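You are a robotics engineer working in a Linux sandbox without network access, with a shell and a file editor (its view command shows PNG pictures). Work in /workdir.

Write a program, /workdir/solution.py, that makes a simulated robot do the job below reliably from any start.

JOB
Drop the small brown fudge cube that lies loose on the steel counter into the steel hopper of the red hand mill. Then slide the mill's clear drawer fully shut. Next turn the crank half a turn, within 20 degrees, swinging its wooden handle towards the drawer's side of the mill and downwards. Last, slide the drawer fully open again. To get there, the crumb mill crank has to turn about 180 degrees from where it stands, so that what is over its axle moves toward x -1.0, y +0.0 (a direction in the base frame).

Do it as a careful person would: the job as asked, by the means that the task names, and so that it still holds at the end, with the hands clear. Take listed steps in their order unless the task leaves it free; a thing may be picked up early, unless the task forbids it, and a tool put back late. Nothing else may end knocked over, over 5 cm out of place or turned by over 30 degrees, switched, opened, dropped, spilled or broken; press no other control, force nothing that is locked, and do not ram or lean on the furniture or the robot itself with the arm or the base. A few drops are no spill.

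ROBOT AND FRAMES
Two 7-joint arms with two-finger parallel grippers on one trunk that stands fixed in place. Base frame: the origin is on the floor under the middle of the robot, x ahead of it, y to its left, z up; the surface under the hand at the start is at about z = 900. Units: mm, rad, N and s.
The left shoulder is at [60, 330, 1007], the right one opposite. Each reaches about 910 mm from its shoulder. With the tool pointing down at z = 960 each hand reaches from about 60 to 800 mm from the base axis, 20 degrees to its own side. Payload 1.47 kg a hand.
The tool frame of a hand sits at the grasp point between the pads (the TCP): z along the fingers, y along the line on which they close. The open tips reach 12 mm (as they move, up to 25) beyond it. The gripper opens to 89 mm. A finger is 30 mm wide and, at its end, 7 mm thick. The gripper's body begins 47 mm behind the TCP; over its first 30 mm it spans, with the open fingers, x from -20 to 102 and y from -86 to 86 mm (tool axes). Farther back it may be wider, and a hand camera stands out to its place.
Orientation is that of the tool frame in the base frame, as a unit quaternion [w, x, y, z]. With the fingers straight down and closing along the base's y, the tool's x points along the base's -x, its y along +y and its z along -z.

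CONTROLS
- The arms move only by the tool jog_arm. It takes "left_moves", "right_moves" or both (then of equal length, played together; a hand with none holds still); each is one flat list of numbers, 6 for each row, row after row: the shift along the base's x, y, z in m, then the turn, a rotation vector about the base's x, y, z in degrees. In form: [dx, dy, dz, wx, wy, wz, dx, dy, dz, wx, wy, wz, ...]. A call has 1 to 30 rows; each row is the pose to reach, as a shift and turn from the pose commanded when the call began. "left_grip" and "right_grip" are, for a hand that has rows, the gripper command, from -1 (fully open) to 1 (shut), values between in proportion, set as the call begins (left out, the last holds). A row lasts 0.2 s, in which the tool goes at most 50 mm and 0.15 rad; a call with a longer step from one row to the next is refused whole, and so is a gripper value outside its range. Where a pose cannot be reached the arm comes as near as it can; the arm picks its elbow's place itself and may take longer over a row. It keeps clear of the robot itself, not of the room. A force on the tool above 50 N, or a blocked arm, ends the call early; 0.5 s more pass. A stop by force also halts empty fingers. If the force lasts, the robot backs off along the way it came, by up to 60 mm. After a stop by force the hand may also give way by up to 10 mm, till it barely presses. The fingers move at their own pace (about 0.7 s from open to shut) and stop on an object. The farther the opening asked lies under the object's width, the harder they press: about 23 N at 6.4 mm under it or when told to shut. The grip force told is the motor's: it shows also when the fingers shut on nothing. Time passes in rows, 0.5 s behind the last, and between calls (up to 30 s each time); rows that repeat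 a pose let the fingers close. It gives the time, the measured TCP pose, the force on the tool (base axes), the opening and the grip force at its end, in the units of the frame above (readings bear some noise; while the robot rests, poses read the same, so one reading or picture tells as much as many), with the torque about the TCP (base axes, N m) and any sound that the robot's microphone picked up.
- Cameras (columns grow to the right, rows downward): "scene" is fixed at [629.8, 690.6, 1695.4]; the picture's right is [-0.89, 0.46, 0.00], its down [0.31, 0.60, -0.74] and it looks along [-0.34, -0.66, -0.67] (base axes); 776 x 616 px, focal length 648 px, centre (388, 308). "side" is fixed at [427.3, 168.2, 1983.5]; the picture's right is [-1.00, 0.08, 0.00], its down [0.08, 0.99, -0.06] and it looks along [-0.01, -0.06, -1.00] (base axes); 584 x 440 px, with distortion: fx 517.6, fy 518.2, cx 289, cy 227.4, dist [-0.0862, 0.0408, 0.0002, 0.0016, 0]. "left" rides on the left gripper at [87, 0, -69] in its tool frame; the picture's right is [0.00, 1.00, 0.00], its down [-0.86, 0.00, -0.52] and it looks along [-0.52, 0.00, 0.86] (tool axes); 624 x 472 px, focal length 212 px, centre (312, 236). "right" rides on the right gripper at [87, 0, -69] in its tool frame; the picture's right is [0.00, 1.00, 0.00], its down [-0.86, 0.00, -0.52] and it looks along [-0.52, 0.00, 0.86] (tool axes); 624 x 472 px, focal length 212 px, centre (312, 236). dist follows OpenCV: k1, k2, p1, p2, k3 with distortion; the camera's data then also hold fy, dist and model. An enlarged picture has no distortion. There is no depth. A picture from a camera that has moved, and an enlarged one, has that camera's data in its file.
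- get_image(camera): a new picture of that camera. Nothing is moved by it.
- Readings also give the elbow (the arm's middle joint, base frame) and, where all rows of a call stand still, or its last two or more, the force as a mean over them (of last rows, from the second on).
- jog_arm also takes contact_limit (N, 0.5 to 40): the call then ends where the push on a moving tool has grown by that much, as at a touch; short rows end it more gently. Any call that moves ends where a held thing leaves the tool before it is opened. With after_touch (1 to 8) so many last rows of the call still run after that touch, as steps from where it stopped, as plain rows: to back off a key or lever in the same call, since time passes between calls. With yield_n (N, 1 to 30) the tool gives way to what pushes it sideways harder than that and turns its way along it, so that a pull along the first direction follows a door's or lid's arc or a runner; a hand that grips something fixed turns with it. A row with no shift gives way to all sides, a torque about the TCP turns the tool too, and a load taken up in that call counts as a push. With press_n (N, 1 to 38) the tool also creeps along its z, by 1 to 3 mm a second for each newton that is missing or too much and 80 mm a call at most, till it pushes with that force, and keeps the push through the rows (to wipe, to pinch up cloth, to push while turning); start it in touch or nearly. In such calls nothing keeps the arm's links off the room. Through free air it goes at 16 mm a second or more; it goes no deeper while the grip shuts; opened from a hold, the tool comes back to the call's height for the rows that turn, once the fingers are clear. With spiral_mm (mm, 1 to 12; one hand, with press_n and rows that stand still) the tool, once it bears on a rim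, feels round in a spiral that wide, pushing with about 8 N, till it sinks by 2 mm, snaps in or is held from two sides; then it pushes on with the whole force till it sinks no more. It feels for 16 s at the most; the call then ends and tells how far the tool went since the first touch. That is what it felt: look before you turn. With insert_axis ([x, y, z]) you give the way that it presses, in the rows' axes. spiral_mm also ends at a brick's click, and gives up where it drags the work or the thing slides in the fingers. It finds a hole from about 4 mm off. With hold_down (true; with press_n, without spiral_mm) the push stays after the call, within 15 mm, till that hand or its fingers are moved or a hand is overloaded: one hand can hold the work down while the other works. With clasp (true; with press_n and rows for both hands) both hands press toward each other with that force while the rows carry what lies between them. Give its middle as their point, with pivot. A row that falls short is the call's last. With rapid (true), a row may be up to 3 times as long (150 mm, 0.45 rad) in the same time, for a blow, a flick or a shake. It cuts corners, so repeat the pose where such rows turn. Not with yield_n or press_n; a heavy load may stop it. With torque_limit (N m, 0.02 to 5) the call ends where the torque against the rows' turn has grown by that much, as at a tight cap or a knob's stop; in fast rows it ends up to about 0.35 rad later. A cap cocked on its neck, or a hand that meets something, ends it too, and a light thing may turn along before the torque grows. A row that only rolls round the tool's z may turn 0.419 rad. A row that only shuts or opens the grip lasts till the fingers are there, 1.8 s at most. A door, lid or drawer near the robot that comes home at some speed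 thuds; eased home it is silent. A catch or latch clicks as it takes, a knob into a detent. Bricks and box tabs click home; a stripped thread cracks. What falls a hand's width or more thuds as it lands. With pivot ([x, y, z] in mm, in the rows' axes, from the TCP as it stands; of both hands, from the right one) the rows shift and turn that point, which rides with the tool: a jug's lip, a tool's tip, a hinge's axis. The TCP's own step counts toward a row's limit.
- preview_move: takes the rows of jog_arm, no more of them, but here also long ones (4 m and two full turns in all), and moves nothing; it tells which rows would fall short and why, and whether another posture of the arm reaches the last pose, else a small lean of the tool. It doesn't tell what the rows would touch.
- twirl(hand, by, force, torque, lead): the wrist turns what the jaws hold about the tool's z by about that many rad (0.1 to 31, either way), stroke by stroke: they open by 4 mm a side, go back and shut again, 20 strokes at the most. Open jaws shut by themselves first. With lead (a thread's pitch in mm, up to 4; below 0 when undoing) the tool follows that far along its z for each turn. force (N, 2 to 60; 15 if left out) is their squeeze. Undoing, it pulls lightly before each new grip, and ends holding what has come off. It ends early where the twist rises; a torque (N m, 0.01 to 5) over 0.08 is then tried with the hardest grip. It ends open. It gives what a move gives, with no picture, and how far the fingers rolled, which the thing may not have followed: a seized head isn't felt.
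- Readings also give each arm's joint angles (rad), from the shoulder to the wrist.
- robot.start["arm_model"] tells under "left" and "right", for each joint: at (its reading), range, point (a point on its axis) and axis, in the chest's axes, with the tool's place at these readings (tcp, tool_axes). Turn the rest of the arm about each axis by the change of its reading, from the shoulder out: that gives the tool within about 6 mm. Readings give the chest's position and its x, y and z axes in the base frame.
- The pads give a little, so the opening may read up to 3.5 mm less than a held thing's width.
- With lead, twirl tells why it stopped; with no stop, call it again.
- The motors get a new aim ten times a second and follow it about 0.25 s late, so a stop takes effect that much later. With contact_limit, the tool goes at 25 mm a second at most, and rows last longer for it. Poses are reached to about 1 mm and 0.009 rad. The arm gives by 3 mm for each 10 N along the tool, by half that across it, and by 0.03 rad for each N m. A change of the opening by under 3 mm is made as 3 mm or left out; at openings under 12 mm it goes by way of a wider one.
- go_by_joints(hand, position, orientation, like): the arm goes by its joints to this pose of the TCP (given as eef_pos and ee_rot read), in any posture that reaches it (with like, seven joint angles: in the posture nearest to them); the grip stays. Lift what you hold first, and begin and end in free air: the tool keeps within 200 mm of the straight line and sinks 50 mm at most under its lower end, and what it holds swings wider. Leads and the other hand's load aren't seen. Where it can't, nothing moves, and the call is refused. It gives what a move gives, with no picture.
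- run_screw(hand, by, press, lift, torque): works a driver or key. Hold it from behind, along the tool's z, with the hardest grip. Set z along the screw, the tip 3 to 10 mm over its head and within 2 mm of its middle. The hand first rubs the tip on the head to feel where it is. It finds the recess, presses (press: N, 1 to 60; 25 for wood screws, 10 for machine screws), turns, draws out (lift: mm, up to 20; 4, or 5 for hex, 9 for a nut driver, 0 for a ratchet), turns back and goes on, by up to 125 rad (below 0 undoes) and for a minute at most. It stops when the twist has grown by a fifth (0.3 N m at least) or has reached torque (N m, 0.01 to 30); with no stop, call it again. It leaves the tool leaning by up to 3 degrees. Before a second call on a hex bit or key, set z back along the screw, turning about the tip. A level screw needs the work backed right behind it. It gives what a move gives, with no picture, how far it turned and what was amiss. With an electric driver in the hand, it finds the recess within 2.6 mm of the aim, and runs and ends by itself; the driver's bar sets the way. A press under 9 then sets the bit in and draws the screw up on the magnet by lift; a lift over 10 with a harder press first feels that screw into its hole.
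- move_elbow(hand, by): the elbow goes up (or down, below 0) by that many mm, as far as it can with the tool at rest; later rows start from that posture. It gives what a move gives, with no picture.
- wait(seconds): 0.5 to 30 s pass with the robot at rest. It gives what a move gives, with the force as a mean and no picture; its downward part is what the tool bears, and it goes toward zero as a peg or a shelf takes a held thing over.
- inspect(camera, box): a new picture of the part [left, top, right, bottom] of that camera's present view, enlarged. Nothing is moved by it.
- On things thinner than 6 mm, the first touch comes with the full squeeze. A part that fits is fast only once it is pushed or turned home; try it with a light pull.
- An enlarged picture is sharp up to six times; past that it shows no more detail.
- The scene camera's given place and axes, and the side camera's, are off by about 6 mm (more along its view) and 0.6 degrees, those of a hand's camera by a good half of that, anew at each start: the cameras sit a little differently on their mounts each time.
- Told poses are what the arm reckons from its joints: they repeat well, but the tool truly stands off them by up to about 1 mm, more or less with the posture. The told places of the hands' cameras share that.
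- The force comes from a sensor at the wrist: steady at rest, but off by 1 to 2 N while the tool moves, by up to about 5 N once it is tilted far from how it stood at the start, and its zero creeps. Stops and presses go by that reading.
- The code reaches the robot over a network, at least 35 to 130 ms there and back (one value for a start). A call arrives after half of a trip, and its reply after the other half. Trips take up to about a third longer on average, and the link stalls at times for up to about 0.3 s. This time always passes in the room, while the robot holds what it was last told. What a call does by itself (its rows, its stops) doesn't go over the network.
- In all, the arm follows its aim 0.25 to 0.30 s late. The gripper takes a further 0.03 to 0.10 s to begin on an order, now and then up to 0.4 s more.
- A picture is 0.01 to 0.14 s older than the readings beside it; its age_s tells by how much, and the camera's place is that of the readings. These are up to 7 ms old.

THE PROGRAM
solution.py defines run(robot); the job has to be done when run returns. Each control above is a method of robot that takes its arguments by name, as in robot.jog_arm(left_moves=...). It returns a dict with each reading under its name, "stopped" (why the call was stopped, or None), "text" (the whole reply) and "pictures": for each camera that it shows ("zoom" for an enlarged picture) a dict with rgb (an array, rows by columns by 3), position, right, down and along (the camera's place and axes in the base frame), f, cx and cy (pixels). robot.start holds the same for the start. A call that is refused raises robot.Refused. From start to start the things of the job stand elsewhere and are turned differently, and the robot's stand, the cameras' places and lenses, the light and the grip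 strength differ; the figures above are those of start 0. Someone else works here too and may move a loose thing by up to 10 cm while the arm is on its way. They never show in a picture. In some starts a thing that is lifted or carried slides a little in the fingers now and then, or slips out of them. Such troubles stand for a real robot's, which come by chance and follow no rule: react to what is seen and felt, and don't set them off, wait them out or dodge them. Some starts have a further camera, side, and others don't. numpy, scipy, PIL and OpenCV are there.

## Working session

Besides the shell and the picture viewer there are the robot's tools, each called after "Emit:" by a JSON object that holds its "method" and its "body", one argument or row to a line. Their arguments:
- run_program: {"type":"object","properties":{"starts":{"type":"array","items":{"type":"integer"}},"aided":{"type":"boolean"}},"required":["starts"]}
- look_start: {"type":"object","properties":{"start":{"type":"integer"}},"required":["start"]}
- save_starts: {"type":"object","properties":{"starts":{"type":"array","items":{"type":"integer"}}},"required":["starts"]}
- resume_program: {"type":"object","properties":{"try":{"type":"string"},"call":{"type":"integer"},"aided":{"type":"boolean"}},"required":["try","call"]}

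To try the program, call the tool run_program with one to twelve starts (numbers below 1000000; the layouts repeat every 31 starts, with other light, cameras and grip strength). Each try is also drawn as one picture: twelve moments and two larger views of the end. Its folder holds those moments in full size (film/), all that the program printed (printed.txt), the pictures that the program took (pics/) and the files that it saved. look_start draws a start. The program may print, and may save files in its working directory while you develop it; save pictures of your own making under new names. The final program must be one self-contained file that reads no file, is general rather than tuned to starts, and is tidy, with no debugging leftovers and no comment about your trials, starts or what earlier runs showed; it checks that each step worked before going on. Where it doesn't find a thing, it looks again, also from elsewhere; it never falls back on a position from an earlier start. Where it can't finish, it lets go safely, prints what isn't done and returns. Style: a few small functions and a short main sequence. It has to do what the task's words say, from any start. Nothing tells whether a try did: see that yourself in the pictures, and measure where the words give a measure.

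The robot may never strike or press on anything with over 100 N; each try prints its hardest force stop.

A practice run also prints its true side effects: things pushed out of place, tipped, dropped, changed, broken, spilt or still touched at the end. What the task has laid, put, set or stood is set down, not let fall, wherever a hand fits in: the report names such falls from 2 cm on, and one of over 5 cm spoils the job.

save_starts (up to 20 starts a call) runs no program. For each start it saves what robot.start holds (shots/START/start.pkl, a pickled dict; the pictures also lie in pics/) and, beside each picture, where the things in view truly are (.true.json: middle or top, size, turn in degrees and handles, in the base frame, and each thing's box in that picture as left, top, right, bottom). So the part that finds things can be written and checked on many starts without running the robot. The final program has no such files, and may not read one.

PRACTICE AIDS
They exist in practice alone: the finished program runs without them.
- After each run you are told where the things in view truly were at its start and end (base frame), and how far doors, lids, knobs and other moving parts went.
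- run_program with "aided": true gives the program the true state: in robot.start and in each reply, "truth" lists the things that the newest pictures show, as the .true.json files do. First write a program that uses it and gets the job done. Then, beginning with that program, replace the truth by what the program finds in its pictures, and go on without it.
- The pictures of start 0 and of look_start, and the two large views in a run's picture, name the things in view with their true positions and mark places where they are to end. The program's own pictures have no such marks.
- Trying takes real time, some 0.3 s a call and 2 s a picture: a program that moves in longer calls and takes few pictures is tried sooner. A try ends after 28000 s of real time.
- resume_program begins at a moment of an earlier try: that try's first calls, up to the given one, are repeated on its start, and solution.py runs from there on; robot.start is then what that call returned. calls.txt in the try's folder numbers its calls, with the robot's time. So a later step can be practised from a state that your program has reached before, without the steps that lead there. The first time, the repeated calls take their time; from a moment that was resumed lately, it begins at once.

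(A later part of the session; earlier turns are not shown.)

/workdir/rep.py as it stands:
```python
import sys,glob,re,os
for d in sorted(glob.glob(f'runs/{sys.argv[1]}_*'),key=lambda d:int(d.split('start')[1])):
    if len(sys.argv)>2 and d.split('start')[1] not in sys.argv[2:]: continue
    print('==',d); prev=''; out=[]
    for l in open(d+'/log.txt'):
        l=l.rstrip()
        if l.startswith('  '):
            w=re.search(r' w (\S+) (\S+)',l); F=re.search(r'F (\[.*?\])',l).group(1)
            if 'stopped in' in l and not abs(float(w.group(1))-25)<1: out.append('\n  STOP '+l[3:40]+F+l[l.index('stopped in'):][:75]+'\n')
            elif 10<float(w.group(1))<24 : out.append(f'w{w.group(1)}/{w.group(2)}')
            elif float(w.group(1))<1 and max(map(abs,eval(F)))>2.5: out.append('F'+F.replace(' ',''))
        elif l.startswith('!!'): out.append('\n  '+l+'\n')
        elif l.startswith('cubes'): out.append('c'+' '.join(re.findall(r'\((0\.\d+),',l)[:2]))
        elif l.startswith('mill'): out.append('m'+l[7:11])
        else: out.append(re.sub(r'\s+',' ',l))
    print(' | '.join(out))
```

Emit:
{"method": "run_program", "body": {
  "starts": [177,115,84,239,270,301,332,363,394,425,456,487]
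}}

```text
start 177: the program ran to its end; ended at 218 s after 92 calls; force stops 0; side effects: none; picture: runs/041_start177/film.png
truly, at the start (base frame, mm): fudge piece middle [689.0, 152.0, 908.0], turned -129.0 degrees; crumb mill hopper top [580.0, 120.0, 1065.0], turned -90.0 degrees; crumb mill drawer middle [476.0, 120.0, 939.0], slid to 90.0 (shut 0.0, open 90.0); crumb mill crank middle [580.0, 106.0, 1036.0], turned to 0.0 degrees (shut 0.0, open 360.0)
truly, at the end (base frame, mm): fudge piece middle [567.0, 122.0, 1070.0], turned 180.0 degrees; crumb mill hopper top [580.0, 120.0, 1065.0], turned -90.0 degrees; crumb mill drawer middle [476.0, 120.0, 939.0], slid to 90.0 (shut 0.0, open 90.0); crumb mill crank middle [580.0, 106.0, 1024.0], turned to 182.0 degrees (shut 0.0, open 360.0); juice beaker middle [478.0, -250.0, 937.0], turned 180.0 degrees; citrus press lever middle [715.0, -440.0, 1280.0], turned to 80.0 degrees (shut 80.0, open 0.0); induction plate heat dial middle [539.0, 440.0, 937.0], turned to 210.0 degrees (shut 210.0, open 0.0)
truly, parts that move: crumb mill drawer slides from 0 (shut) to 90 (open) mm: 90 at the start, -0 to 90 on the way, 90 at the end; crumb mill crank turns from 0 (shut) to 360 (open) degrees: 0 at the start, 0 to 182 on the way, 182 at the end; induction plate heat dial turns from 210 (shut) to 0 (open) degrees: 210 at the start, 210 to 210 on the way, 210 at the end; citrus press lever turns from 80 (shut) to 0 (open) degrees: 80 at the start, 80 to 80 on the way, 80 at the end; whisk drawer slides from 0 (shut) to 595 (open) mm: 0 at the start, 0 to 0 on the way, 0 at the end
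feed_hopper: the cube could not be taken where it lay, and was drawn aside
feed_hopper: the cube could not be taken where it lay, and was drawn aside
Done.

start 115: the program ran to its end; ended at 225 s after 96 calls; force stops 0; side effects: none; picture: runs/041_start115/film.png
truly, at the start (base frame, mm): fudge piece middle [689.0, 152.0, 908.0], turned -129.0 degrees; crumb mill drawer middle [476.0, 120.0, 939.0], slid to 90.0 (shut 0.0, open 90.0); crumb mill crank middle [580.0, 106.0, 1036.0], turned to 0.0 degrees (shut 0.0, open 360.0)
truly, at the end (base frame, mm): fudge piece middle [561.0, 131.0, 1070.0], turned 147.0 degrees; crumb mill hopper top [580.0, 120.0, 1065.0], turned -90.0 degrees; crumb mill drawer middle [476.0, 120.0, 939.0], slid to 90.0 (shut 0.0, open 90.0); crumb mill crank middle [581.0, 106.0, 1024.0], turned to 187.2 degrees (shut 0.0, open 360.0); juice beaker middle [478.0, -250.0, 937.0], turned 180.0 degrees; citrus press lever middle [715.0, -440.0, 1280.0], turned to 80.0 degrees (shut 80.0, open 0.0); induction plate heat dial middle [539.0, 440.0, 937.0], turned to 210.0 degrees (shut 210.0, open 0.0)
truly, parts that move: crumb mill drawer slides from 0 (shut) to 90 (open) mm: 90 at the start, -0 to 90 on the way, 90 at the end; crumb mill crank turns from 0 (shut) to 360 (open) degrees: 0 at the start, 0 to 187.2 on the way, 187.2 at the end; induction plate heat dial turns from 210 (shut) to 0 (open) degrees: 210 at the start, 210 to 210 on the way, 210 at the end; citrus press lever turns from 80 (shut) to 0 (open) degrees: 80 at the start, 80 to 80 on the way, 80 at the end; whisk drawer slides from 0 (shut) to 595 (open) mm: 0 at the start, 0 to 0 on the way, 0 at the end
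feed_hopper: the cube could not be taken where it lay, and was drawn aside
feed_hopper: the cube could not be taken where it lay, and was drawn aside
Done.

start 84: the program ran to its end; ended at 215 s after 93 calls; force stops 0; side effects: none; picture: runs/041_start84/film.png
truly, at the start (base frame, mm): fudge piece middle [689.0, 152.0, 908.0], turned -129.0 degrees; crumb mill hopper top [580.0, 120.0, 1065.0], turned -90.0 degrees; crumb mill drawer middle [476.0, 120.0, 939.0], slid to 90.0 (shut 0.0, open 90.0); crumb mill crank middle [580.0, 106.0, 1036.0], turned to 0.0 degrees (shut 0.0, open 360.0)
truly, at the end (base frame, mm): fudge piece middle [603.0, 123.0, 1069.0], turned -90.0 degrees; crumb mill hopper top [580.0, 120.0, 1065.0], turned -90.0 degrees; crumb mill drawer middle [476.0, 120.0, 939.0], slid to 90.0 (shut 0.0, open 90.0); crumb mill crank middle [580.0, 106.0, 1024.0], turned to 181.6 degrees (shut 0.0, open 360.0); juice beaker middle [478.0, -250.0, 937.0], turned 180.0 degrees; citrus press lever middle [715.0, -440.0, 1280.0], turned to 80.0 degrees (shut 80.0, open 0.0); induction plate heat dial middle [539.0, 440.0, 937.0], turned to 210.0 degrees (shut 210.0, open 0.0)
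truly, parts that move: crumb mill drawer slides from 0 (shut) to 90 (open) mm: 90 at the start, -0 to 90 on the way, 90 at the end; crumb mill crank turns from 0 (shut) to 360 (open) degrees: 0 at the start, 0 to 181.6 on the way, 181.6 at the end; induction plate heat dial turns from 210 (shut) to 0 (open) degrees: 210 at the start, 210 to 210 on the way, 210 at the end; citrus press lever turns from 80 (shut) to 0 (open) degrees: 80 at the start, 80 to 80 on the way, 80 at the end; whisk drawer slides from 0 (shut) to 595 (open) mm: 0 at the start, 0 to 0 on the way, 0 at the end
feed_hopper: the cube could not be taken where it lay, and was drawn aside
feed_hopper: the cube could not be taken where it lay, and was drawn aside
Done.

start 239: the program ran to its end; ended at 218 s after 93 calls; force stops 0; side effects: none; picture: runs/041_start239/film.png
truly, at the start (base frame, mm): fudge piece middle [689.0, 152.0, 908.0], turned -129.0 degrees; crumb mill hopper top [580.0, 120.0, 1065.0], turned -90.0 degrees; crumb mill drawer middle [476.0, 120.0, 939.0], slid to 90.0 (shut 0.0, open 90.0); crumb mill crank middle [580.0, 106.0, 1036.0], turned to 0.0 degrees (shut 0.0, open 360.0)
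truly, at the end (base frame, mm): fudge piece middle [603.0, 114.0, 1069.0], turned -90.0 degrees; crumb mill hopper top [580.0, 120.0, 1065.0], turned -90.0 degrees; crumb mill drawer middle [476.0, 120.0, 939.0], slid to 90.0 (shut 0.0, open 90.0); crumb mill crank middle [580.0, 106.0, 1024.0], turned to 179.3 degrees (shut 0.0, open 360.0); juice beaker middle [478.0, -250.0, 937.0], turned 180.0 degrees; citrus press lever middle [715.0, -440.0, 1280.0], turned to 80.0 degrees (shut 80.0, open 0.0); induction plate heat dial middle [539.0, 440.0, 937.0], turned to 210.0 degrees (shut 210.0, open 0.0)
truly, parts that move: crumb mill drawer slides from 0 (shut) to 90 (open) mm: 90 at the start, -0 to 90 on the way, 90 at the end; crumb mill crank turns from 0 (shut) to 360 (open) degrees: 0 at the start, 0 to 179.3 on the way, 179.3 at the end; induction plate heat dial turns from 210 (shut) to 0 (open) degrees: 210 at the start, 210 to 210 on the way, 210 at the end; citrus press lever turns from 80 (shut) to 0 (open) degrees: 80 at the start, 80 to 80 on the way, 80 at the end; whisk drawer slides from 0 (shut) to 595 (open) mm: 0 at the start, 0 to 0 on the way, 0 at the end
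feed_hopper: the cube could not be taken where it lay, and was drawn aside
feed_hopper: the cube could not be taken where it lay, and was drawn aside
Done.

start 270: the program ran to its end; ended at 358 s after 153 calls; force stops 0; side effects: none; picture: runs/041_start270/film.png
truly, at the start (base frame, mm): fudge piece middle [689.0, 152.0, 908.0], turned -129.0 degrees; crumb mill hopper top [580.0, 120.0, 1065.0], turned -90.0 degrees; crumb mill drawer middle [476.0, 120.0, 939.0], slid to 90.0 (shut 0.0, open 90.0); crumb mill crank middle [580.0, 106.0, 1036.0], turned to 0.0 degrees (shut 0.0, open 360.0)
truly, at the end (base frame, mm): fudge piece middle [557.0, 110.0, 1069.0], turned -90.0 degrees; crumb mill hopper top [580.0, 120.0, 1065.0], turned -90.0 degrees; crumb mill drawer middle [476.0, 120.0, 939.0], slid to 90.0 (shut 0.0, open 90.0); crumb mill crank middle [580.0, 106.0, 1024.0], turned to 183.4 degrees (shut 0.0, open 360.0); juice beaker middle [478.0, -250.0, 937.0], turned 180.0 degrees; citrus press lever middle [715.0, -440.0, 1280.0], turned to 80.0 degrees (shut 80.0, open 0.0); induction plate heat dial middle [539.0, 440.0, 937.0], turned to 210.0 degrees (shut 210.0, open 0.0)
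truly, parts that move: crumb mill drawer slides from 0 (shut) to 90 (open) mm: 90 at the start, -0 to 90 on the way, 90 at the end; crumb mill crank turns from 0 (shut) to 360 (open) degrees: 0 at the start, -1 to 183.4 on the way, 183.4 at the end; induction plate heat dial turns from 210 (shut) to 0 (open) degrees: 210 at the start, 210 to 210 on the way, 210 at the end; citrus press lever turns from 80 (shut) to 0 (open) degrees: 80 at the start, 80 to 80 on the way, 80 at the end; whisk drawer slides from 0 (shut) to 595 (open) mm: 0 at the start, 0 to 0 on the way, 0 at the end
feed_hopper: the cube could not be taken where it lay, and was drawn aside
feed_hopper: the cube could not be taken where it lay, and was drawn aside
feed_hopper: the right arm was stopped on its way
feed_hopper: there is no way into the hopper
feed_hopper: the cube could not be taken where it lay, and was drawn aside
Done.

start 301: the program ran to its end; ended at 220 s after 94 calls; force stops 0; side effects: none; picture: runs/041_start301/film.png
truly, at the start (base frame, mm): fudge piece middle [689.0, 152.0, 908.0], turned -129.0 degrees; crumb mill drawer middle [476.0, 120.0, 939.0], slid to 90.0 (shut 0.0, open 90.0); crumb mill crank middle [580.0, 106.0, 1036.0], turned to 0.0 degrees (shut 0.0, open 360.0)
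truly, at the end (base frame, mm): fudge piece middle [565.0, 105.0, 1072.0], turned 180.0 degrees; crumb mill hopper top [580.0, 120.0, 1065.0], turned -90.0 degrees; crumb mill drawer middle [476.0, 120.0, 939.0], slid to 90.0 (shut 0.0, open 90.0); crumb mill crank middle [580.0, 106.0, 1024.0], turned to 179.1 degrees (shut 0.0, open 360.0); juice beaker middle [478.0, -250.0, 937.0], turned 180.0 degrees; citrus press lever middle [715.0, -440.0, 1280.0], turned to 80.0 degrees (shut 80.0, open 0.0); induction plate heat dial middle [539.0, 440.0, 937.0], turned to 210.0 degrees (shut 210.0, open 0.0)
truly, parts that move: crumb mill drawer slides from 0 (shut) to 90 (open) mm: 90 at the start, -0 to 90 on the way, 90 at the end; crumb mill crank turns from 0 (shut) to 360 (open) degrees: 0 at the start, 0 to 179.1 on the way, 179.1 at the end; induction plate heat dial turns from 210 (shut) to 0 (open) degrees: 210 at the start, 210 to 210 on the way, 210 at the end; citrus press lever turns from 80 (shut) to 0 (open) degrees: 80 at the start, 80 to 80 on the way, 80 at the end; whisk drawer slides from 0 (shut) to 595 (open) mm: 0 at the start, 0 to 0 on the way, 0 at the end
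feed_hopper: the cube could not be taken where it lay, and was drawn aside
feed_hopper: the cube could not be taken where it lay, and was drawn aside
Done.

start 332: the program ran to its end; ended at 216 s after 92 calls; force stops 0; side effects: none; picture: runs/041_start332/film.png
truly, at the start (base frame, mm): fudge piece middle [689.0, 152.0, 908.0], turned -129.0 degrees; crumb mill hopper top [580.0, 120.0, 1065.0], turned -90.0 degrees; crumb mill drawer middle [476.0, 120.0, 939.0], slid to 90.0 (shut 0.0, open 90.0); crumb mill crank middle [580.0, 106.0, 1036.0], turned to 0.0 degrees (shut 0.0, open 360.0)
truly, at the end (base frame, mm): fudge piece middle [561.0, 128.0, 1070.0], turned -142.0 degrees; crumb mill hopper top [580.0, 120.0, 1065.0], turned -90.0 degrees; crumb mill drawer middle [476.0, 120.0, 939.0], slid to 89.9 (shut 0.0, open 90.0); crumb mill crank middle [580.0, 106.0, 1024.0], turned to 182.8 degrees (shut 0.0, open 360.0); juice beaker middle [478.0, -250.0, 937.0], turned 180.0 degrees; citrus press lever middle [715.0, -440.0, 1280.0], turned to 80.0 degrees (shut 80.0, open 0.0); induction plate heat dial middle [539.0, 440.0, 937.0], turned to 210.0 degrees (shut 210.0, open 0.0)
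truly, parts that move: crumb mill drawer slides from 0 (shut) to 90 (open) mm: 90 at the start, -0 to 90 on the way, 89.9 at the end; crumb mill crank turns from 0 (shut) to 360 (open) degrees: 0 at the start, 0 to 182.8 on the way, 182.8 at the end; induction plate heat dial turns from 210 (shut) to 0 (open) degrees: 210 at the start, 210 to 210 on the way, 210 at the end; citrus press lever turns from 80 (shut) to 0 (open) degrees: 80 at the start, 80 to 80 on the way, 80 at the end; whisk drawer slides from 0 (shut) to 595 (open) mm: 0 at the start, 0 to 0 on the way, 0 at the end
feed_hopper: the cube could not be taken where it lay, and was drawn aside
feed_hopper: the cube could not be taken where it lay, and was drawn aside
Done.

start 363: the program ran to its end; ended at 282 s after 115 calls; force stops 0; side effects: none; picture: runs/041_start363/film.png
truly, at the start (base frame, mm): fudge piece middle [689.0, 152.0, 908.0], turned -129.0 degrees; crumb mill hopper top [580.0, 120.0, 1065.0], turned -90.0 degrees; crumb mill drawer middle [476.0, 120.0, 939.0], slid to 90.0 (shut 0.0, open 90.0); crumb mill crank middle [580.0, 107.0, 1036.0], turned to 0.0 degrees (shut 0.0, open 360.0); crumb mill middle [580.0, 120.0, 1017.0], turned -90.0 degrees
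truly, at the end (base frame, mm): fudge piece middle [561.0, 103.0, 1070.0], turned -139.0 degrees; crumb mill hopper top [580.0, 120.0, 1065.0], turned -90.0 degrees; crumb mill drawer middle [476.0, 120.0, 939.0], slid to 90.0 (shut 0.0, open 90.0); crumb mill crank middle [580.0, 107.0, 1024.0], turned to 181.0 degrees (shut 0.0, open 360.0); juice beaker middle [478.0, -250.0, 937.0], turned -180.0 degrees; citrus press lever middle [715.0, -440.0, 1280.0], turned to 80.0 degrees (shut 80.0, open 0.0); induction plate heat dial middle [539.0, 440.0, 937.0], turned to 210.0 degrees (shut 210.0, open 0.0)
truly, parts that move: crumb mill drawer slides from 0 (shut) to 90 (open) mm: 90 at the start, -0 to 90 on the way, 90 at the end; crumb mill crank turns from 0 (shut) to 360 (open) degrees: 0 at the start, 0 to 181 on the way, 181 at the end; induction plate heat dial turns from 210 (shut) to 0 (open) degrees: 210 at the start, 210 to 210 on the way, 210 at the end; citrus press lever turns from 80 (shut) to 0 (open) degrees: 80 at the start, 80 to 80 on the way, 80 at the end; whisk drawer slides from 0 (shut) to 595 (open) mm: 0 at the start, 0 to 0 on the way, 0 at the end
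feed_hopper: the cube could not be taken where it lay, and was drawn aside
feed_hopper: the cube could not be taken where it lay, and was drawn aside
feed_hopper: the cube could not be taken where it lay, and was drawn aside
Done.

start 394: the program ran to its end; ended at 180 s after 76 calls; force stops 0; side effects: none; picture: runs/041_start394/film.png
truly, at the start (base frame, mm): fudge piece middle [689.0, 152.0, 908.0], turned -129.0 degrees; crumb mill hopper top [580.0, 120.0, 1065.0], turned -90.0 degrees; crumb mill drawer middle [476.0, 120.0, 939.0], slid to 90.0 (shut 0.0, open 90.0); crumb mill crank middle [580.0, 106.0, 1036.0], turned to 0.0 degrees (shut 0.0, open 360.0)
truly, at the end (base frame, mm): fudge piece middle [572.0, 132.0, 1071.0], turned -158.0 degrees; crumb mill hopper top [580.0, 120.0, 1065.0], turned -90.0 degrees; crumb mill drawer middle [476.0, 120.0, 939.0], slid to 90.0 (shut 0.0, open 90.0); crumb mill crank middle [580.0, 106.0, 1024.0], turned to 184.4 degrees (shut 0.0, open 360.0); juice beaker middle [478.0, -250.0, 937.0], turned 180.0 degrees; citrus press lever middle [715.0, -440.0, 1280.0], turned to 80.0 degrees (shut 80.0, open 0.0); induction plate heat dial middle [539.0, 440.0, 937.0], turned to 210.0 degrees (shut 210.0, open 0.0)
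truly, parts that move: crumb mill drawer slides from 0 (shut) to 90 (open) mm: 90 at the start, -0 to 90 on the way, 90 at the end; crumb mill crank turns from 0 (shut) to 360 (open) degrees: 0 at the start, 0 to 184.4 on the way, 184.4 at the end; induction plate heat dial turns from 210 (shut) to 0 (open) degrees: 210 at the start, 210 to 210 on the way, 210 at the end; citrus press lever turns from 80 (shut) to 0 (open) degrees: 80 at the start, 80 to 80 on the way, 80 at the end; whisk drawer slides from 0 (shut) to 595 (open) mm: 0 at the start, 0 to 0 on the way, 0 at the end
feed_hopper: the cube could not be taken where it lay, and was drawn aside
Done.

start 425: the program ran to its end; ended at 302 s after 127 calls; force stops 0; side effects: none; picture: runs/041_start425/film.png
truly, at the start (base frame, mm): fudge piece middle [689.0, 152.0, 908.0], turned -129.0 degrees; crumb mill hopper top [580.0, 120.0, 1065.0], turned -90.0 degrees; crumb mill drawer middle [476.0, 120.0, 939.0], slid to 90.0 (shut 0.0, open 90.0); crumb mill crank middle [580.0, 106.0, 1036.0], turned to 0.0 degrees (shut 0.0, open 360.0); crumb mill middle [580.0, 120.0, 1017.0], turned -90.0 degrees
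truly, at the end (base frame, mm): fudge piece middle [561.0, 115.0, 1070.0], turned -137.0 degrees; crumb mill hopper top [580.0, 120.0, 1065.0], turned -90.0 degrees; crumb mill drawer middle [476.0, 120.0, 939.0], slid to 90.0 (shut 0.0, open 90.0); crumb mill crank middle [580.0, 106.0, 1024.0], turned to 178.3 degrees (shut 0.0, open 360.0); juice beaker middle [478.0, -250.0, 937.0], turned 180.0 degrees; citrus press lever middle [715.0, -440.0, 1280.0], turned to 80.0 degrees (shut 80.0, open 0.0); induction plate heat dial middle [539.0, 440.0, 937.0], turned to 210.0 degrees (shut 210.0, open 0.0)
truly, parts that move: crumb mill drawer slides from 0 (shut) to 90 (open) mm: 90 at the start, -0 to 90 on the way, 90 at the end; crumb mill crank turns from 0 (shut) to 360 (open) degrees: 0 at the start, 0 to 178.3 on the way, 178.3 at the end; induction plate heat dial turns from 210 (shut) to 0 (open) degrees: 210 at the start, 210 to 210 on the way, 210 at the end; citrus press lever turns from 80 (shut) to 0 (open) degrees: 80 at the start, 80 to 80 on the way, 80 at the end; whisk drawer slides from 0 (shut) to 595 (open) mm: 0 at the start, 0 to 0 on the way, 0 at the end
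feed_hopper: the cube could not be taken where it lay, and was drawn aside
feed_hopper: the cube could not be taken where it lay, and was drawn aside
feed_hopper: there is no way into the hopper
feed_hopper: the cube could not be taken where it lay, and was drawn aside
Done.

start 456: the program ran to its end; ended at 584 s after 203 calls; force stops 0; side effects: none; picture: runs/041_start456/film.png
truly, at the start (base frame, mm): fudge piece middle [689.0, 152.0, 908.0], turned -129.0 degrees; crumb mill hopper top [580.0, 120.0, 1065.0], turned -90.0 degrees; crumb mill drawer middle [476.0, 120.0, 939.0], slid to 90.0 (shut 0.0, open 90.0); crumb mill crank middle [580.0, 106.0, 1036.0], turned to 0.0 degrees (shut 0.0, open 360.0)
truly, at the end (base frame, mm): fudge piece middle [712.0, 89.0, 908.0], turned -130.0 degrees; crumb mill hopper top [580.0, 120.0, 1065.0], turned -90.0 degrees; crumb mill drawer middle [476.0, 120.0, 939.0], slid to 90.0 (shut 0.0, open 90.0); crumb mill crank middle [580.0, 106.0, 1036.0], turned to 0.0 degrees (shut 0.0, open 360.0); juice beaker middle [478.0, -250.0, 937.0], turned 180.0 degrees; citrus press lever middle [715.0, -440.0, 1280.0], turned to 80.0 degrees (shut 80.0, open 0.0); induction plate heat dial middle [539.0, 440.0, 937.0], turned to 210.0 degrees (shut 210.0, open 0.0)
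truly, parts that move: crumb mill drawer slides from 0 (shut) to 90 (open) mm: 90 at the start, 90 to 90 on the way, 90 at the end; crumb mill crank turns from 0 (shut) to 360 (open) degrees: 0 at the start, 0 to 0 on the way, 0 at the end; induction plate heat dial turns from 210 (shut) to 0 (open) degrees: 210 at the start, 210 to 210 on the way, 210 at the end; citrus press lever turns from 80 (shut) to 0 (open) degrees: 80 at the start, 80 to 80 on the way, 80 at the end
feed_hopper: the cube could not be taken where it lay, and was drawn aside
feed_hopper: the cube could not be taken where it lay, and was drawn aside
feed_hopper: the cube could not be taken where it lay, and was drawn aside
feed_hopper: the cube could not be taken where it lay, and was drawn aside
feed_hopper: the cube could not be taken where it lay, and was drawn aside
feed_hopper: the cube could not be taken where it lay, and was drawn aside
feed_hopper: the cube could not be taken where it lay, and was drawn aside
feed_hopper: the cube could not be taken where it lay, and was drawn aside
feed_hopper: the cube could not be taken where it lay, and was drawn aside
feed_hopper: the cube could not be taken where it lay, and was drawn aside
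feed_hopper: the cube could not be taken where it lay, and was drawn aside
feed_hopper: the cube could not be taken where it lay, and was drawn aside
Not done: feed_hopper, shut_drawer, turn_crank, open_drawer

start 487: the program ran to its end; ended at 178 s after 76 calls; force stops 0; side effects: none; picture: runs/041_start487/film.png
truly, at the start (base frame, mm): fudge piece middle [689.0, 152.0, 908.0], turned -129.0 degrees; crumb mill hopper top [580.0, 120.0, 1065.0], turned -90.0 degrees; crumb mill drawer middle [476.0, 120.0, 939.0], slid to 90.0 (shut 0.0, open 90.0); crumb mill crank middle [580.0, 106.0, 1036.0], turned to 0.0 degrees (shut 0.0, open 360.0)
truly, at the end (base frame, mm): fudge piece middle [601.0, 133.0, 1070.0], turned -165.0 degrees; crumb mill hopper top [580.0, 120.0, 1065.0], turned -90.0 degrees; crumb mill drawer middle [477.0, 120.0, 939.0], slid to 89.8 (shut 0.0, open 90.0); crumb mill crank middle [580.0, 106.0, 1024.0], turned to 181.7 degrees (shut 0.0, open 360.0); juice beaker middle [478.0, -250.0, 937.0], turned 180.0 degrees; citrus press lever middle [715.0, -440.0, 1280.0], turned to 80.0 degrees (shut 80.0, open 0.0); induction plate heat dial middle [539.0, 440.0, 937.0], turned to 210.0 degrees (shut 210.0, open 0.0)
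truly, parts that move: crumb mill drawer slides from 0 (shut) to 90 (open) mm: 90 at the start, -0 to 90 on the way, 89.8 at the end; crumb mill crank turns from 0 (shut) to 360 (open) degrees: 0 at the start, 0 to 181.7 on the way, 181.7 at the end; induction plate heat dial turns from 210 (shut) to 0 (open) degrees: 210 at the start, 210 to 210 on the way, 210 at the end; citrus press lever turns from 80 (shut) to 0 (open) degrees: 80 at the start, 80 to 80 on the way, 80 at the end; whisk drawer slides from 0 (shut) to 595 (open) mm: 0 at the start, 0 to 0 on the way, 0 at the end
feed_hopper: the cube could not be taken where it lay, and was drawn aside
Done.
```

```bash
cd /workdir && python rep.py 041 456 270 425 && wc -l main.py
```

```text
== runs/041_start270
m0.35 | c0.8 0.5 | c0.56 0.55 | c0.39 0.3 | c0.94 0.46 | drag left [688. 165.8 944.8] [-0. -0.77 -0.64] [ 1. -0. 0.] [ 0. 45. 0.] | F[2.6,-0.5,0.1] | 
  !! feed_hopper: the cube could not be taken where it lay, and was drawn aside
 | m0.36 | c0.8 0.4 | c0.54 | c0.47 | c0.94 0.53 | drag right [699.1 69.9 947.6] [-0. 0.77 -0.64] [ 0.97 -0.17 -0.2 ] [-22. -39. 0.] | 
  STOP r 78.9 [698.5  70.2 938.1] F [0.0, -0[0.0, -0.6, 0.3]stopped in row 16 (right hand): the force on the tool changed by as much as
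 | F[0.7,0.8,3.1] | 
  !! feed_hopper: the cube could not be taken where it lay, and was drawn aside
 | m0.35 | c0.78 0.49 | c0.53 | c | c0.96 0.57 | drag right [698. 31. 949.2] [ 0.32 0.56 -0.77] [ 0.94 -0.31 0.17] [ 0. -45. 0.] | F[0.2,2.2,6.0] | 
  !! feed_hopper: the right arm was stopped on its way
 | m0.35 | c0.74 0.47 | c0.55 | c | c0.97 0.58 | grasp right [684.9 1. 937.7] [ 0.09 0.69 -0.72] [0.57 0.55 0.6 ] | c0.94 0.44 | 
  !! feed_hopper: there is no way into the hopper
 | m0.35 | hopper 10 | c0.76 0.61 | c0.43 0.38 | c0.3 | c0.97 0.59 | drag right [680.7 -2.8 946.9] [ 0. 0.64 -0.77] [ 1. -0. -0.] [-22. -39. 0.] | 
  STOP r 195.1 [681.   -2.1 937.5] F [0.1, -[0.1, -0.4, 0.1]stopped in row 16 (right hand): the force on the tool changed by as much as
 | F[1.0,0.8,3.0] | 
  !! feed_hopper: the cube could not be taken where it lay, and was drawn aside
 | m0.34 | hopper 6 | c0.61 0.59 | c0.5 0.33 | c0.29 | c0.32 0.23 | c0.24 0.17 | c0.26 0.23 | c0.53 0.27 | c0.96 0.49 | grasp right [656.2 -35.6 929.4] [ 0.38 0.66 -0.64] [0.32 0.56 0.77] | c0.91 0.33 | carry [ 573.8 111.5 1118.6] [ 0.28 0.24 -0.93] [0.7 0.6 0.37] | w22.8/0.1 | w21.6/3.4 | w21.6/3.2 | w21.6/3.4 | hopper 683 | m0.36 | touch 2.1 | touch 1.0 | drawer miss 1.0 | m0.36 | crank 0.81 2 | crank 0.82 182 | m0.35 | touch 0.2 | touch -0.4 | drawer miss -0.4
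== runs/041_start425
m0.33 | c0.87 0.37 | c0.51 0.48 | c0.54 | c0.95 0.34 | drag left [691.3 163.5 944.8] [-0. -0.77 -0.64] [ 1. -0. 0.] [ 0. 45. 0.] | 
  !! feed_hopper: the cube could not be taken where it lay, and was drawn aside
 | m0.36 | c0.85 0.51 | c0.39 | c0.14 0.12 | c0.93 0.47 | drag right [703.2 43.8 947.6] [-0. 0.77 -0.64] [ 0.97 -0.17 -0.2 ] [-22. -39. 0.] | 
  STOP r 86.3 [704.1  44.2 937.6] F [0.4, 0.[0.4, 0.1, 0.9]stopped in row 16 (right hand): the force on the tool changed by as much as
 | F[0.9,1.6,2.6] | 
  !! feed_hopper: the cube could not be taken where it lay, and was drawn aside
 | m0.36 | c0.84 0.55 | c0.49 | c0.63 0.2 | c0.94 0.5 | grasp right [698.2 15.1 937.7] [ 0.19 0.67 -0.72] [0.64 0.47 0.6 ] | c0.95 0.36 | 
  !! feed_hopper: there is no way into the hopper
 | m0.36 | hopper 0 | c0.84 0.58 | c0.44 0.36 | c0.27 | c0.95 0.5 | drag right [702.4 9. 949.2] [ 0.32 0.56 -0.77] [ 0.94 -0.31 0.17] [ 0. -45. 0.] | 
  STOP r 153.3 [702.6   9.5 939.2] F [0.6, 0[0.6, 0.4, 0.9]stopped in row 16 (right hand): the force on the tool changed by as much as
 | F[0.3,1.3,2.8] | 
  !! feed_hopper: the cube could not be taken where it lay, and was drawn aside
 | m0.36 | hopper 0 | c0.87 0.58 | c0.47 0.35 | c0.27 | c0.94 0.49 | grasp right [696.4 -24.4 934.6] [ 0.25 0.61 -0.75] [0.52 0.57 0.63] | c0.93 0.37 | carry [ 575.6 115.9 1118.6] [ 0.28 0.25 -0.93] [0.7 0.61 0.37] | w23.9/0.1 | w22.8/3.8 | w22.8/3.3 | w22.8/3.3 | hopper 525 | m0.35 | touch -0.8 | touch -0.9 | drawer miss -0.9 | m0.35 | crank 0.82 -2 | crank 0.84 180 | m0.37 | touch 0.8 | touch 0.3 | drawer miss 0.3
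== runs/041_start456
m0.31 | c0.88 0.35 | c0.42 0.2 | c0.65 0.41 | c0.94 0.52 | drag left [693.3 168. 944.8] [-0. -0.77 -0.64] [ 1. -0. 0.] [ 0. 45. 0.] | 
  !! feed_hopper: the cube could not be taken where it lay, and was drawn aside
 | m0.33 | c0.9 0.33 | c0.37 | c0.22 0.14 | c0.95 0.56 | drag right [729.6 79.9 947.6] [ 0. 0.77 -0.64] [0.97 0.17 0.2 ] [ 0. -45. 0.] | 
  STOP r 84.1 [729.6  79.9 937.9] F [-0.6, 0[-0.6, 0.3, 2.9]stopped in row 16 (right hand): the force on the tool changed by as much as
 | F[-0.7,2.4,4.5] | 
  !! feed_hopper: the cube could not be taken where it lay, and was drawn aside
 | m0.34 | c0.9 0.31 | c0.43 | c0.53 | c0.96 0.57 | drag right [729.5 79.8 947.6] [ 0. 0.77 -0.64] [0.97 0.17 0.2 ] [ 0. -45. 0.] | 
  STOP r 133.0 [729.4  80.3 937.8] F [-0.4, [-0.4, 0.5, 2.7]stopped in row 16 (right hand): the force on the tool changed by as much as
 | F[-0.9,2.2,4.7] | 
  !! feed_hopper: the cube could not be taken where it lay, and was drawn aside
 | m0.33 | c0.9 0.34 | c0.4 | c0.37 | c0.95 0.57 | drag right [729.4 79.3 947.6] [ 0. 0.77 -0.64] [0.97 0.17 0.2 ] [ 0. -45. 0.] | 
  STOP r 180.0 [729.8  79.9 937.8] F [-0.4, [-0.4, 0.5, 3.0]stopped in row 16 (right hand): the force on the tool changed by as much as
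 | F[-0.7,2.1,4.5] | 
  !! feed_hopper: the cube could not be taken where it lay, and was drawn aside
 | m0.34 | c0.9 0.32 | c0.48 | c0.67 | c0.95 0.55 | drag right [729.6 79.9 947.6] [ 0. 0.77 -0.64] [0.97 0.17 0.2 ] [ 0. -45. 0.] | 
  STOP r 227.2 [729.8  80.2 937.9] F [-0.4, [-0.4, 0.6, 3.2]stopped in row 18 (right hand): the force on the tool changed by as much as
 | F[-0.8,2.1,4.6] | 
  !! feed_hopper: the cube could not be taken where it lay, and was drawn aside
 | m0.33 | c0.9 0.33 | c0.53 | c0.54 | c0.95 0.56 | drag right [729.4 79.6 947.6] [ 0. 0.77 -0.64] [0.97 0.17 0.2 ] [ 0. -45. 0.] | 
  STOP r 278.4 [729.4  78.6 937.6] F [-0.5, [-0.5, 0.5, 3.1]stopped in row 18 (right hand): the force on the tool changed by as much as
 | F[-0.9,1.9,4.1] | 
  !! feed_hopper: the cube could not be taken where it lay, and was drawn aside
 | m0.34 | c0.9 0.32 | c0.49 | c0.63 | c0.96 0.59 | drag right [729.5 79.6 947.6] [ 0. 0.77 -0.64] [0.97 0.17 0.2 ] [ 0. -45. 0.] | 
  STOP r 328.4 [729.1  79.  937.4] F [-0.6, [-0.6, 0.3, 2.9]stopped in row 18 (right hand): the force on the tool changed by as much as
 | F[-1.0,2.2,4.9] | 
  !! feed_hopper: the cube could not be taken where it lay, and was drawn aside
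 | m0.34 | c0.89 0.35 | c0.55 | c0.65 | c0.96 0.54 | drag right [729.8 79.6 947.6] [ 0. 0.77 -0.64] [0.97 0.17 0.2 ] [ 0. -45. 0.] | 
  STOP r 378.1 [729.3  79.  937.7] F [-0.5, [-0.5, 0.3, 2.7]stopped in row 17 (right hand): the force on the tool changed by as much as
 | F[-0.5,2.1,4.7] | 
  !! feed_hopper: the cube could not be taken where it lay, and was drawn aside
 | m0.33 | c0.9 0.33 | c0.57 | c0.48 | c0.95 0.55 | drag right [729.6 79.7 947.6] [ 0. 0.77 -0.64] [0.97 0.17 0.2 ] [ 0. -45. 0.] | 
  STOP r 426.6 [730.1  79.5 937.7] F [-0.3, [-0.3, 0.5, 2.9]stopped in row 17 (right hand): the force on the tool changed by as much as
 | F[-0.9,1.8,4.1] | 
  !! feed_hopper: the cube could not be taken where it lay, and was drawn aside
 | m0.34 | c0.9 0.31 | c0.54 | c0.47 | c0.95 0.58 | drag right [729.7 79.8 947.6] [ 0. 0.77 -0.64] [0.97 0.17 0.2 ] [ 0. -45. 0.] | 
  STOP r 475.9 [730.2  79.2 937.7] F [-0.7, [-0.7, 0.4, 2.8]stopped in row 16 (right hand): the force on the tool changed by as much as
 | F[-0.9,2.3,4.9] | 
  !! feed_hopper: the cube could not be taken where it lay, and was drawn aside
 | m0.34 | c0.89 0.32 | c0.55 | c0.48 | c0.95 0.59 | drag right [729.4 79.8 947.6] [ 0. 0.77 -0.64] [0.97 0.17 0.2 ] [ 0. -45. 0.] | 
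  STOP r 527.8 [729.8  79.6 937.5] F [-0.6, [-0.6, 0.6, 2.9]stopped in row 18 (right hand): the force on the tool changed by as much as
 | F[-0.6,1.9,4.1] | 
  !! feed_hopper: the cube could not be taken where it lay, and was drawn aside
 | m0.33 | c0.9 0.31 | c0.53 | c0.64 | c0.96 0.59 | drag right [729.2 80.2 947.6] [ 0. 0.77 -0.64] [0.97 0.17 0.2 ] [ 0. -45. 0.] | 
  STOP r 574.7 [729.6  81.2 937.5] F [-0.6, [-0.6, 0.6, 2.9]stopped in row 16 (right hand): the force on the tool changed by as much as
 | F[-1.0,2.1,3.8] | 
  !! feed_hopper: the cube could not be taken where it lay, and was drawn aside

829 main.py
```

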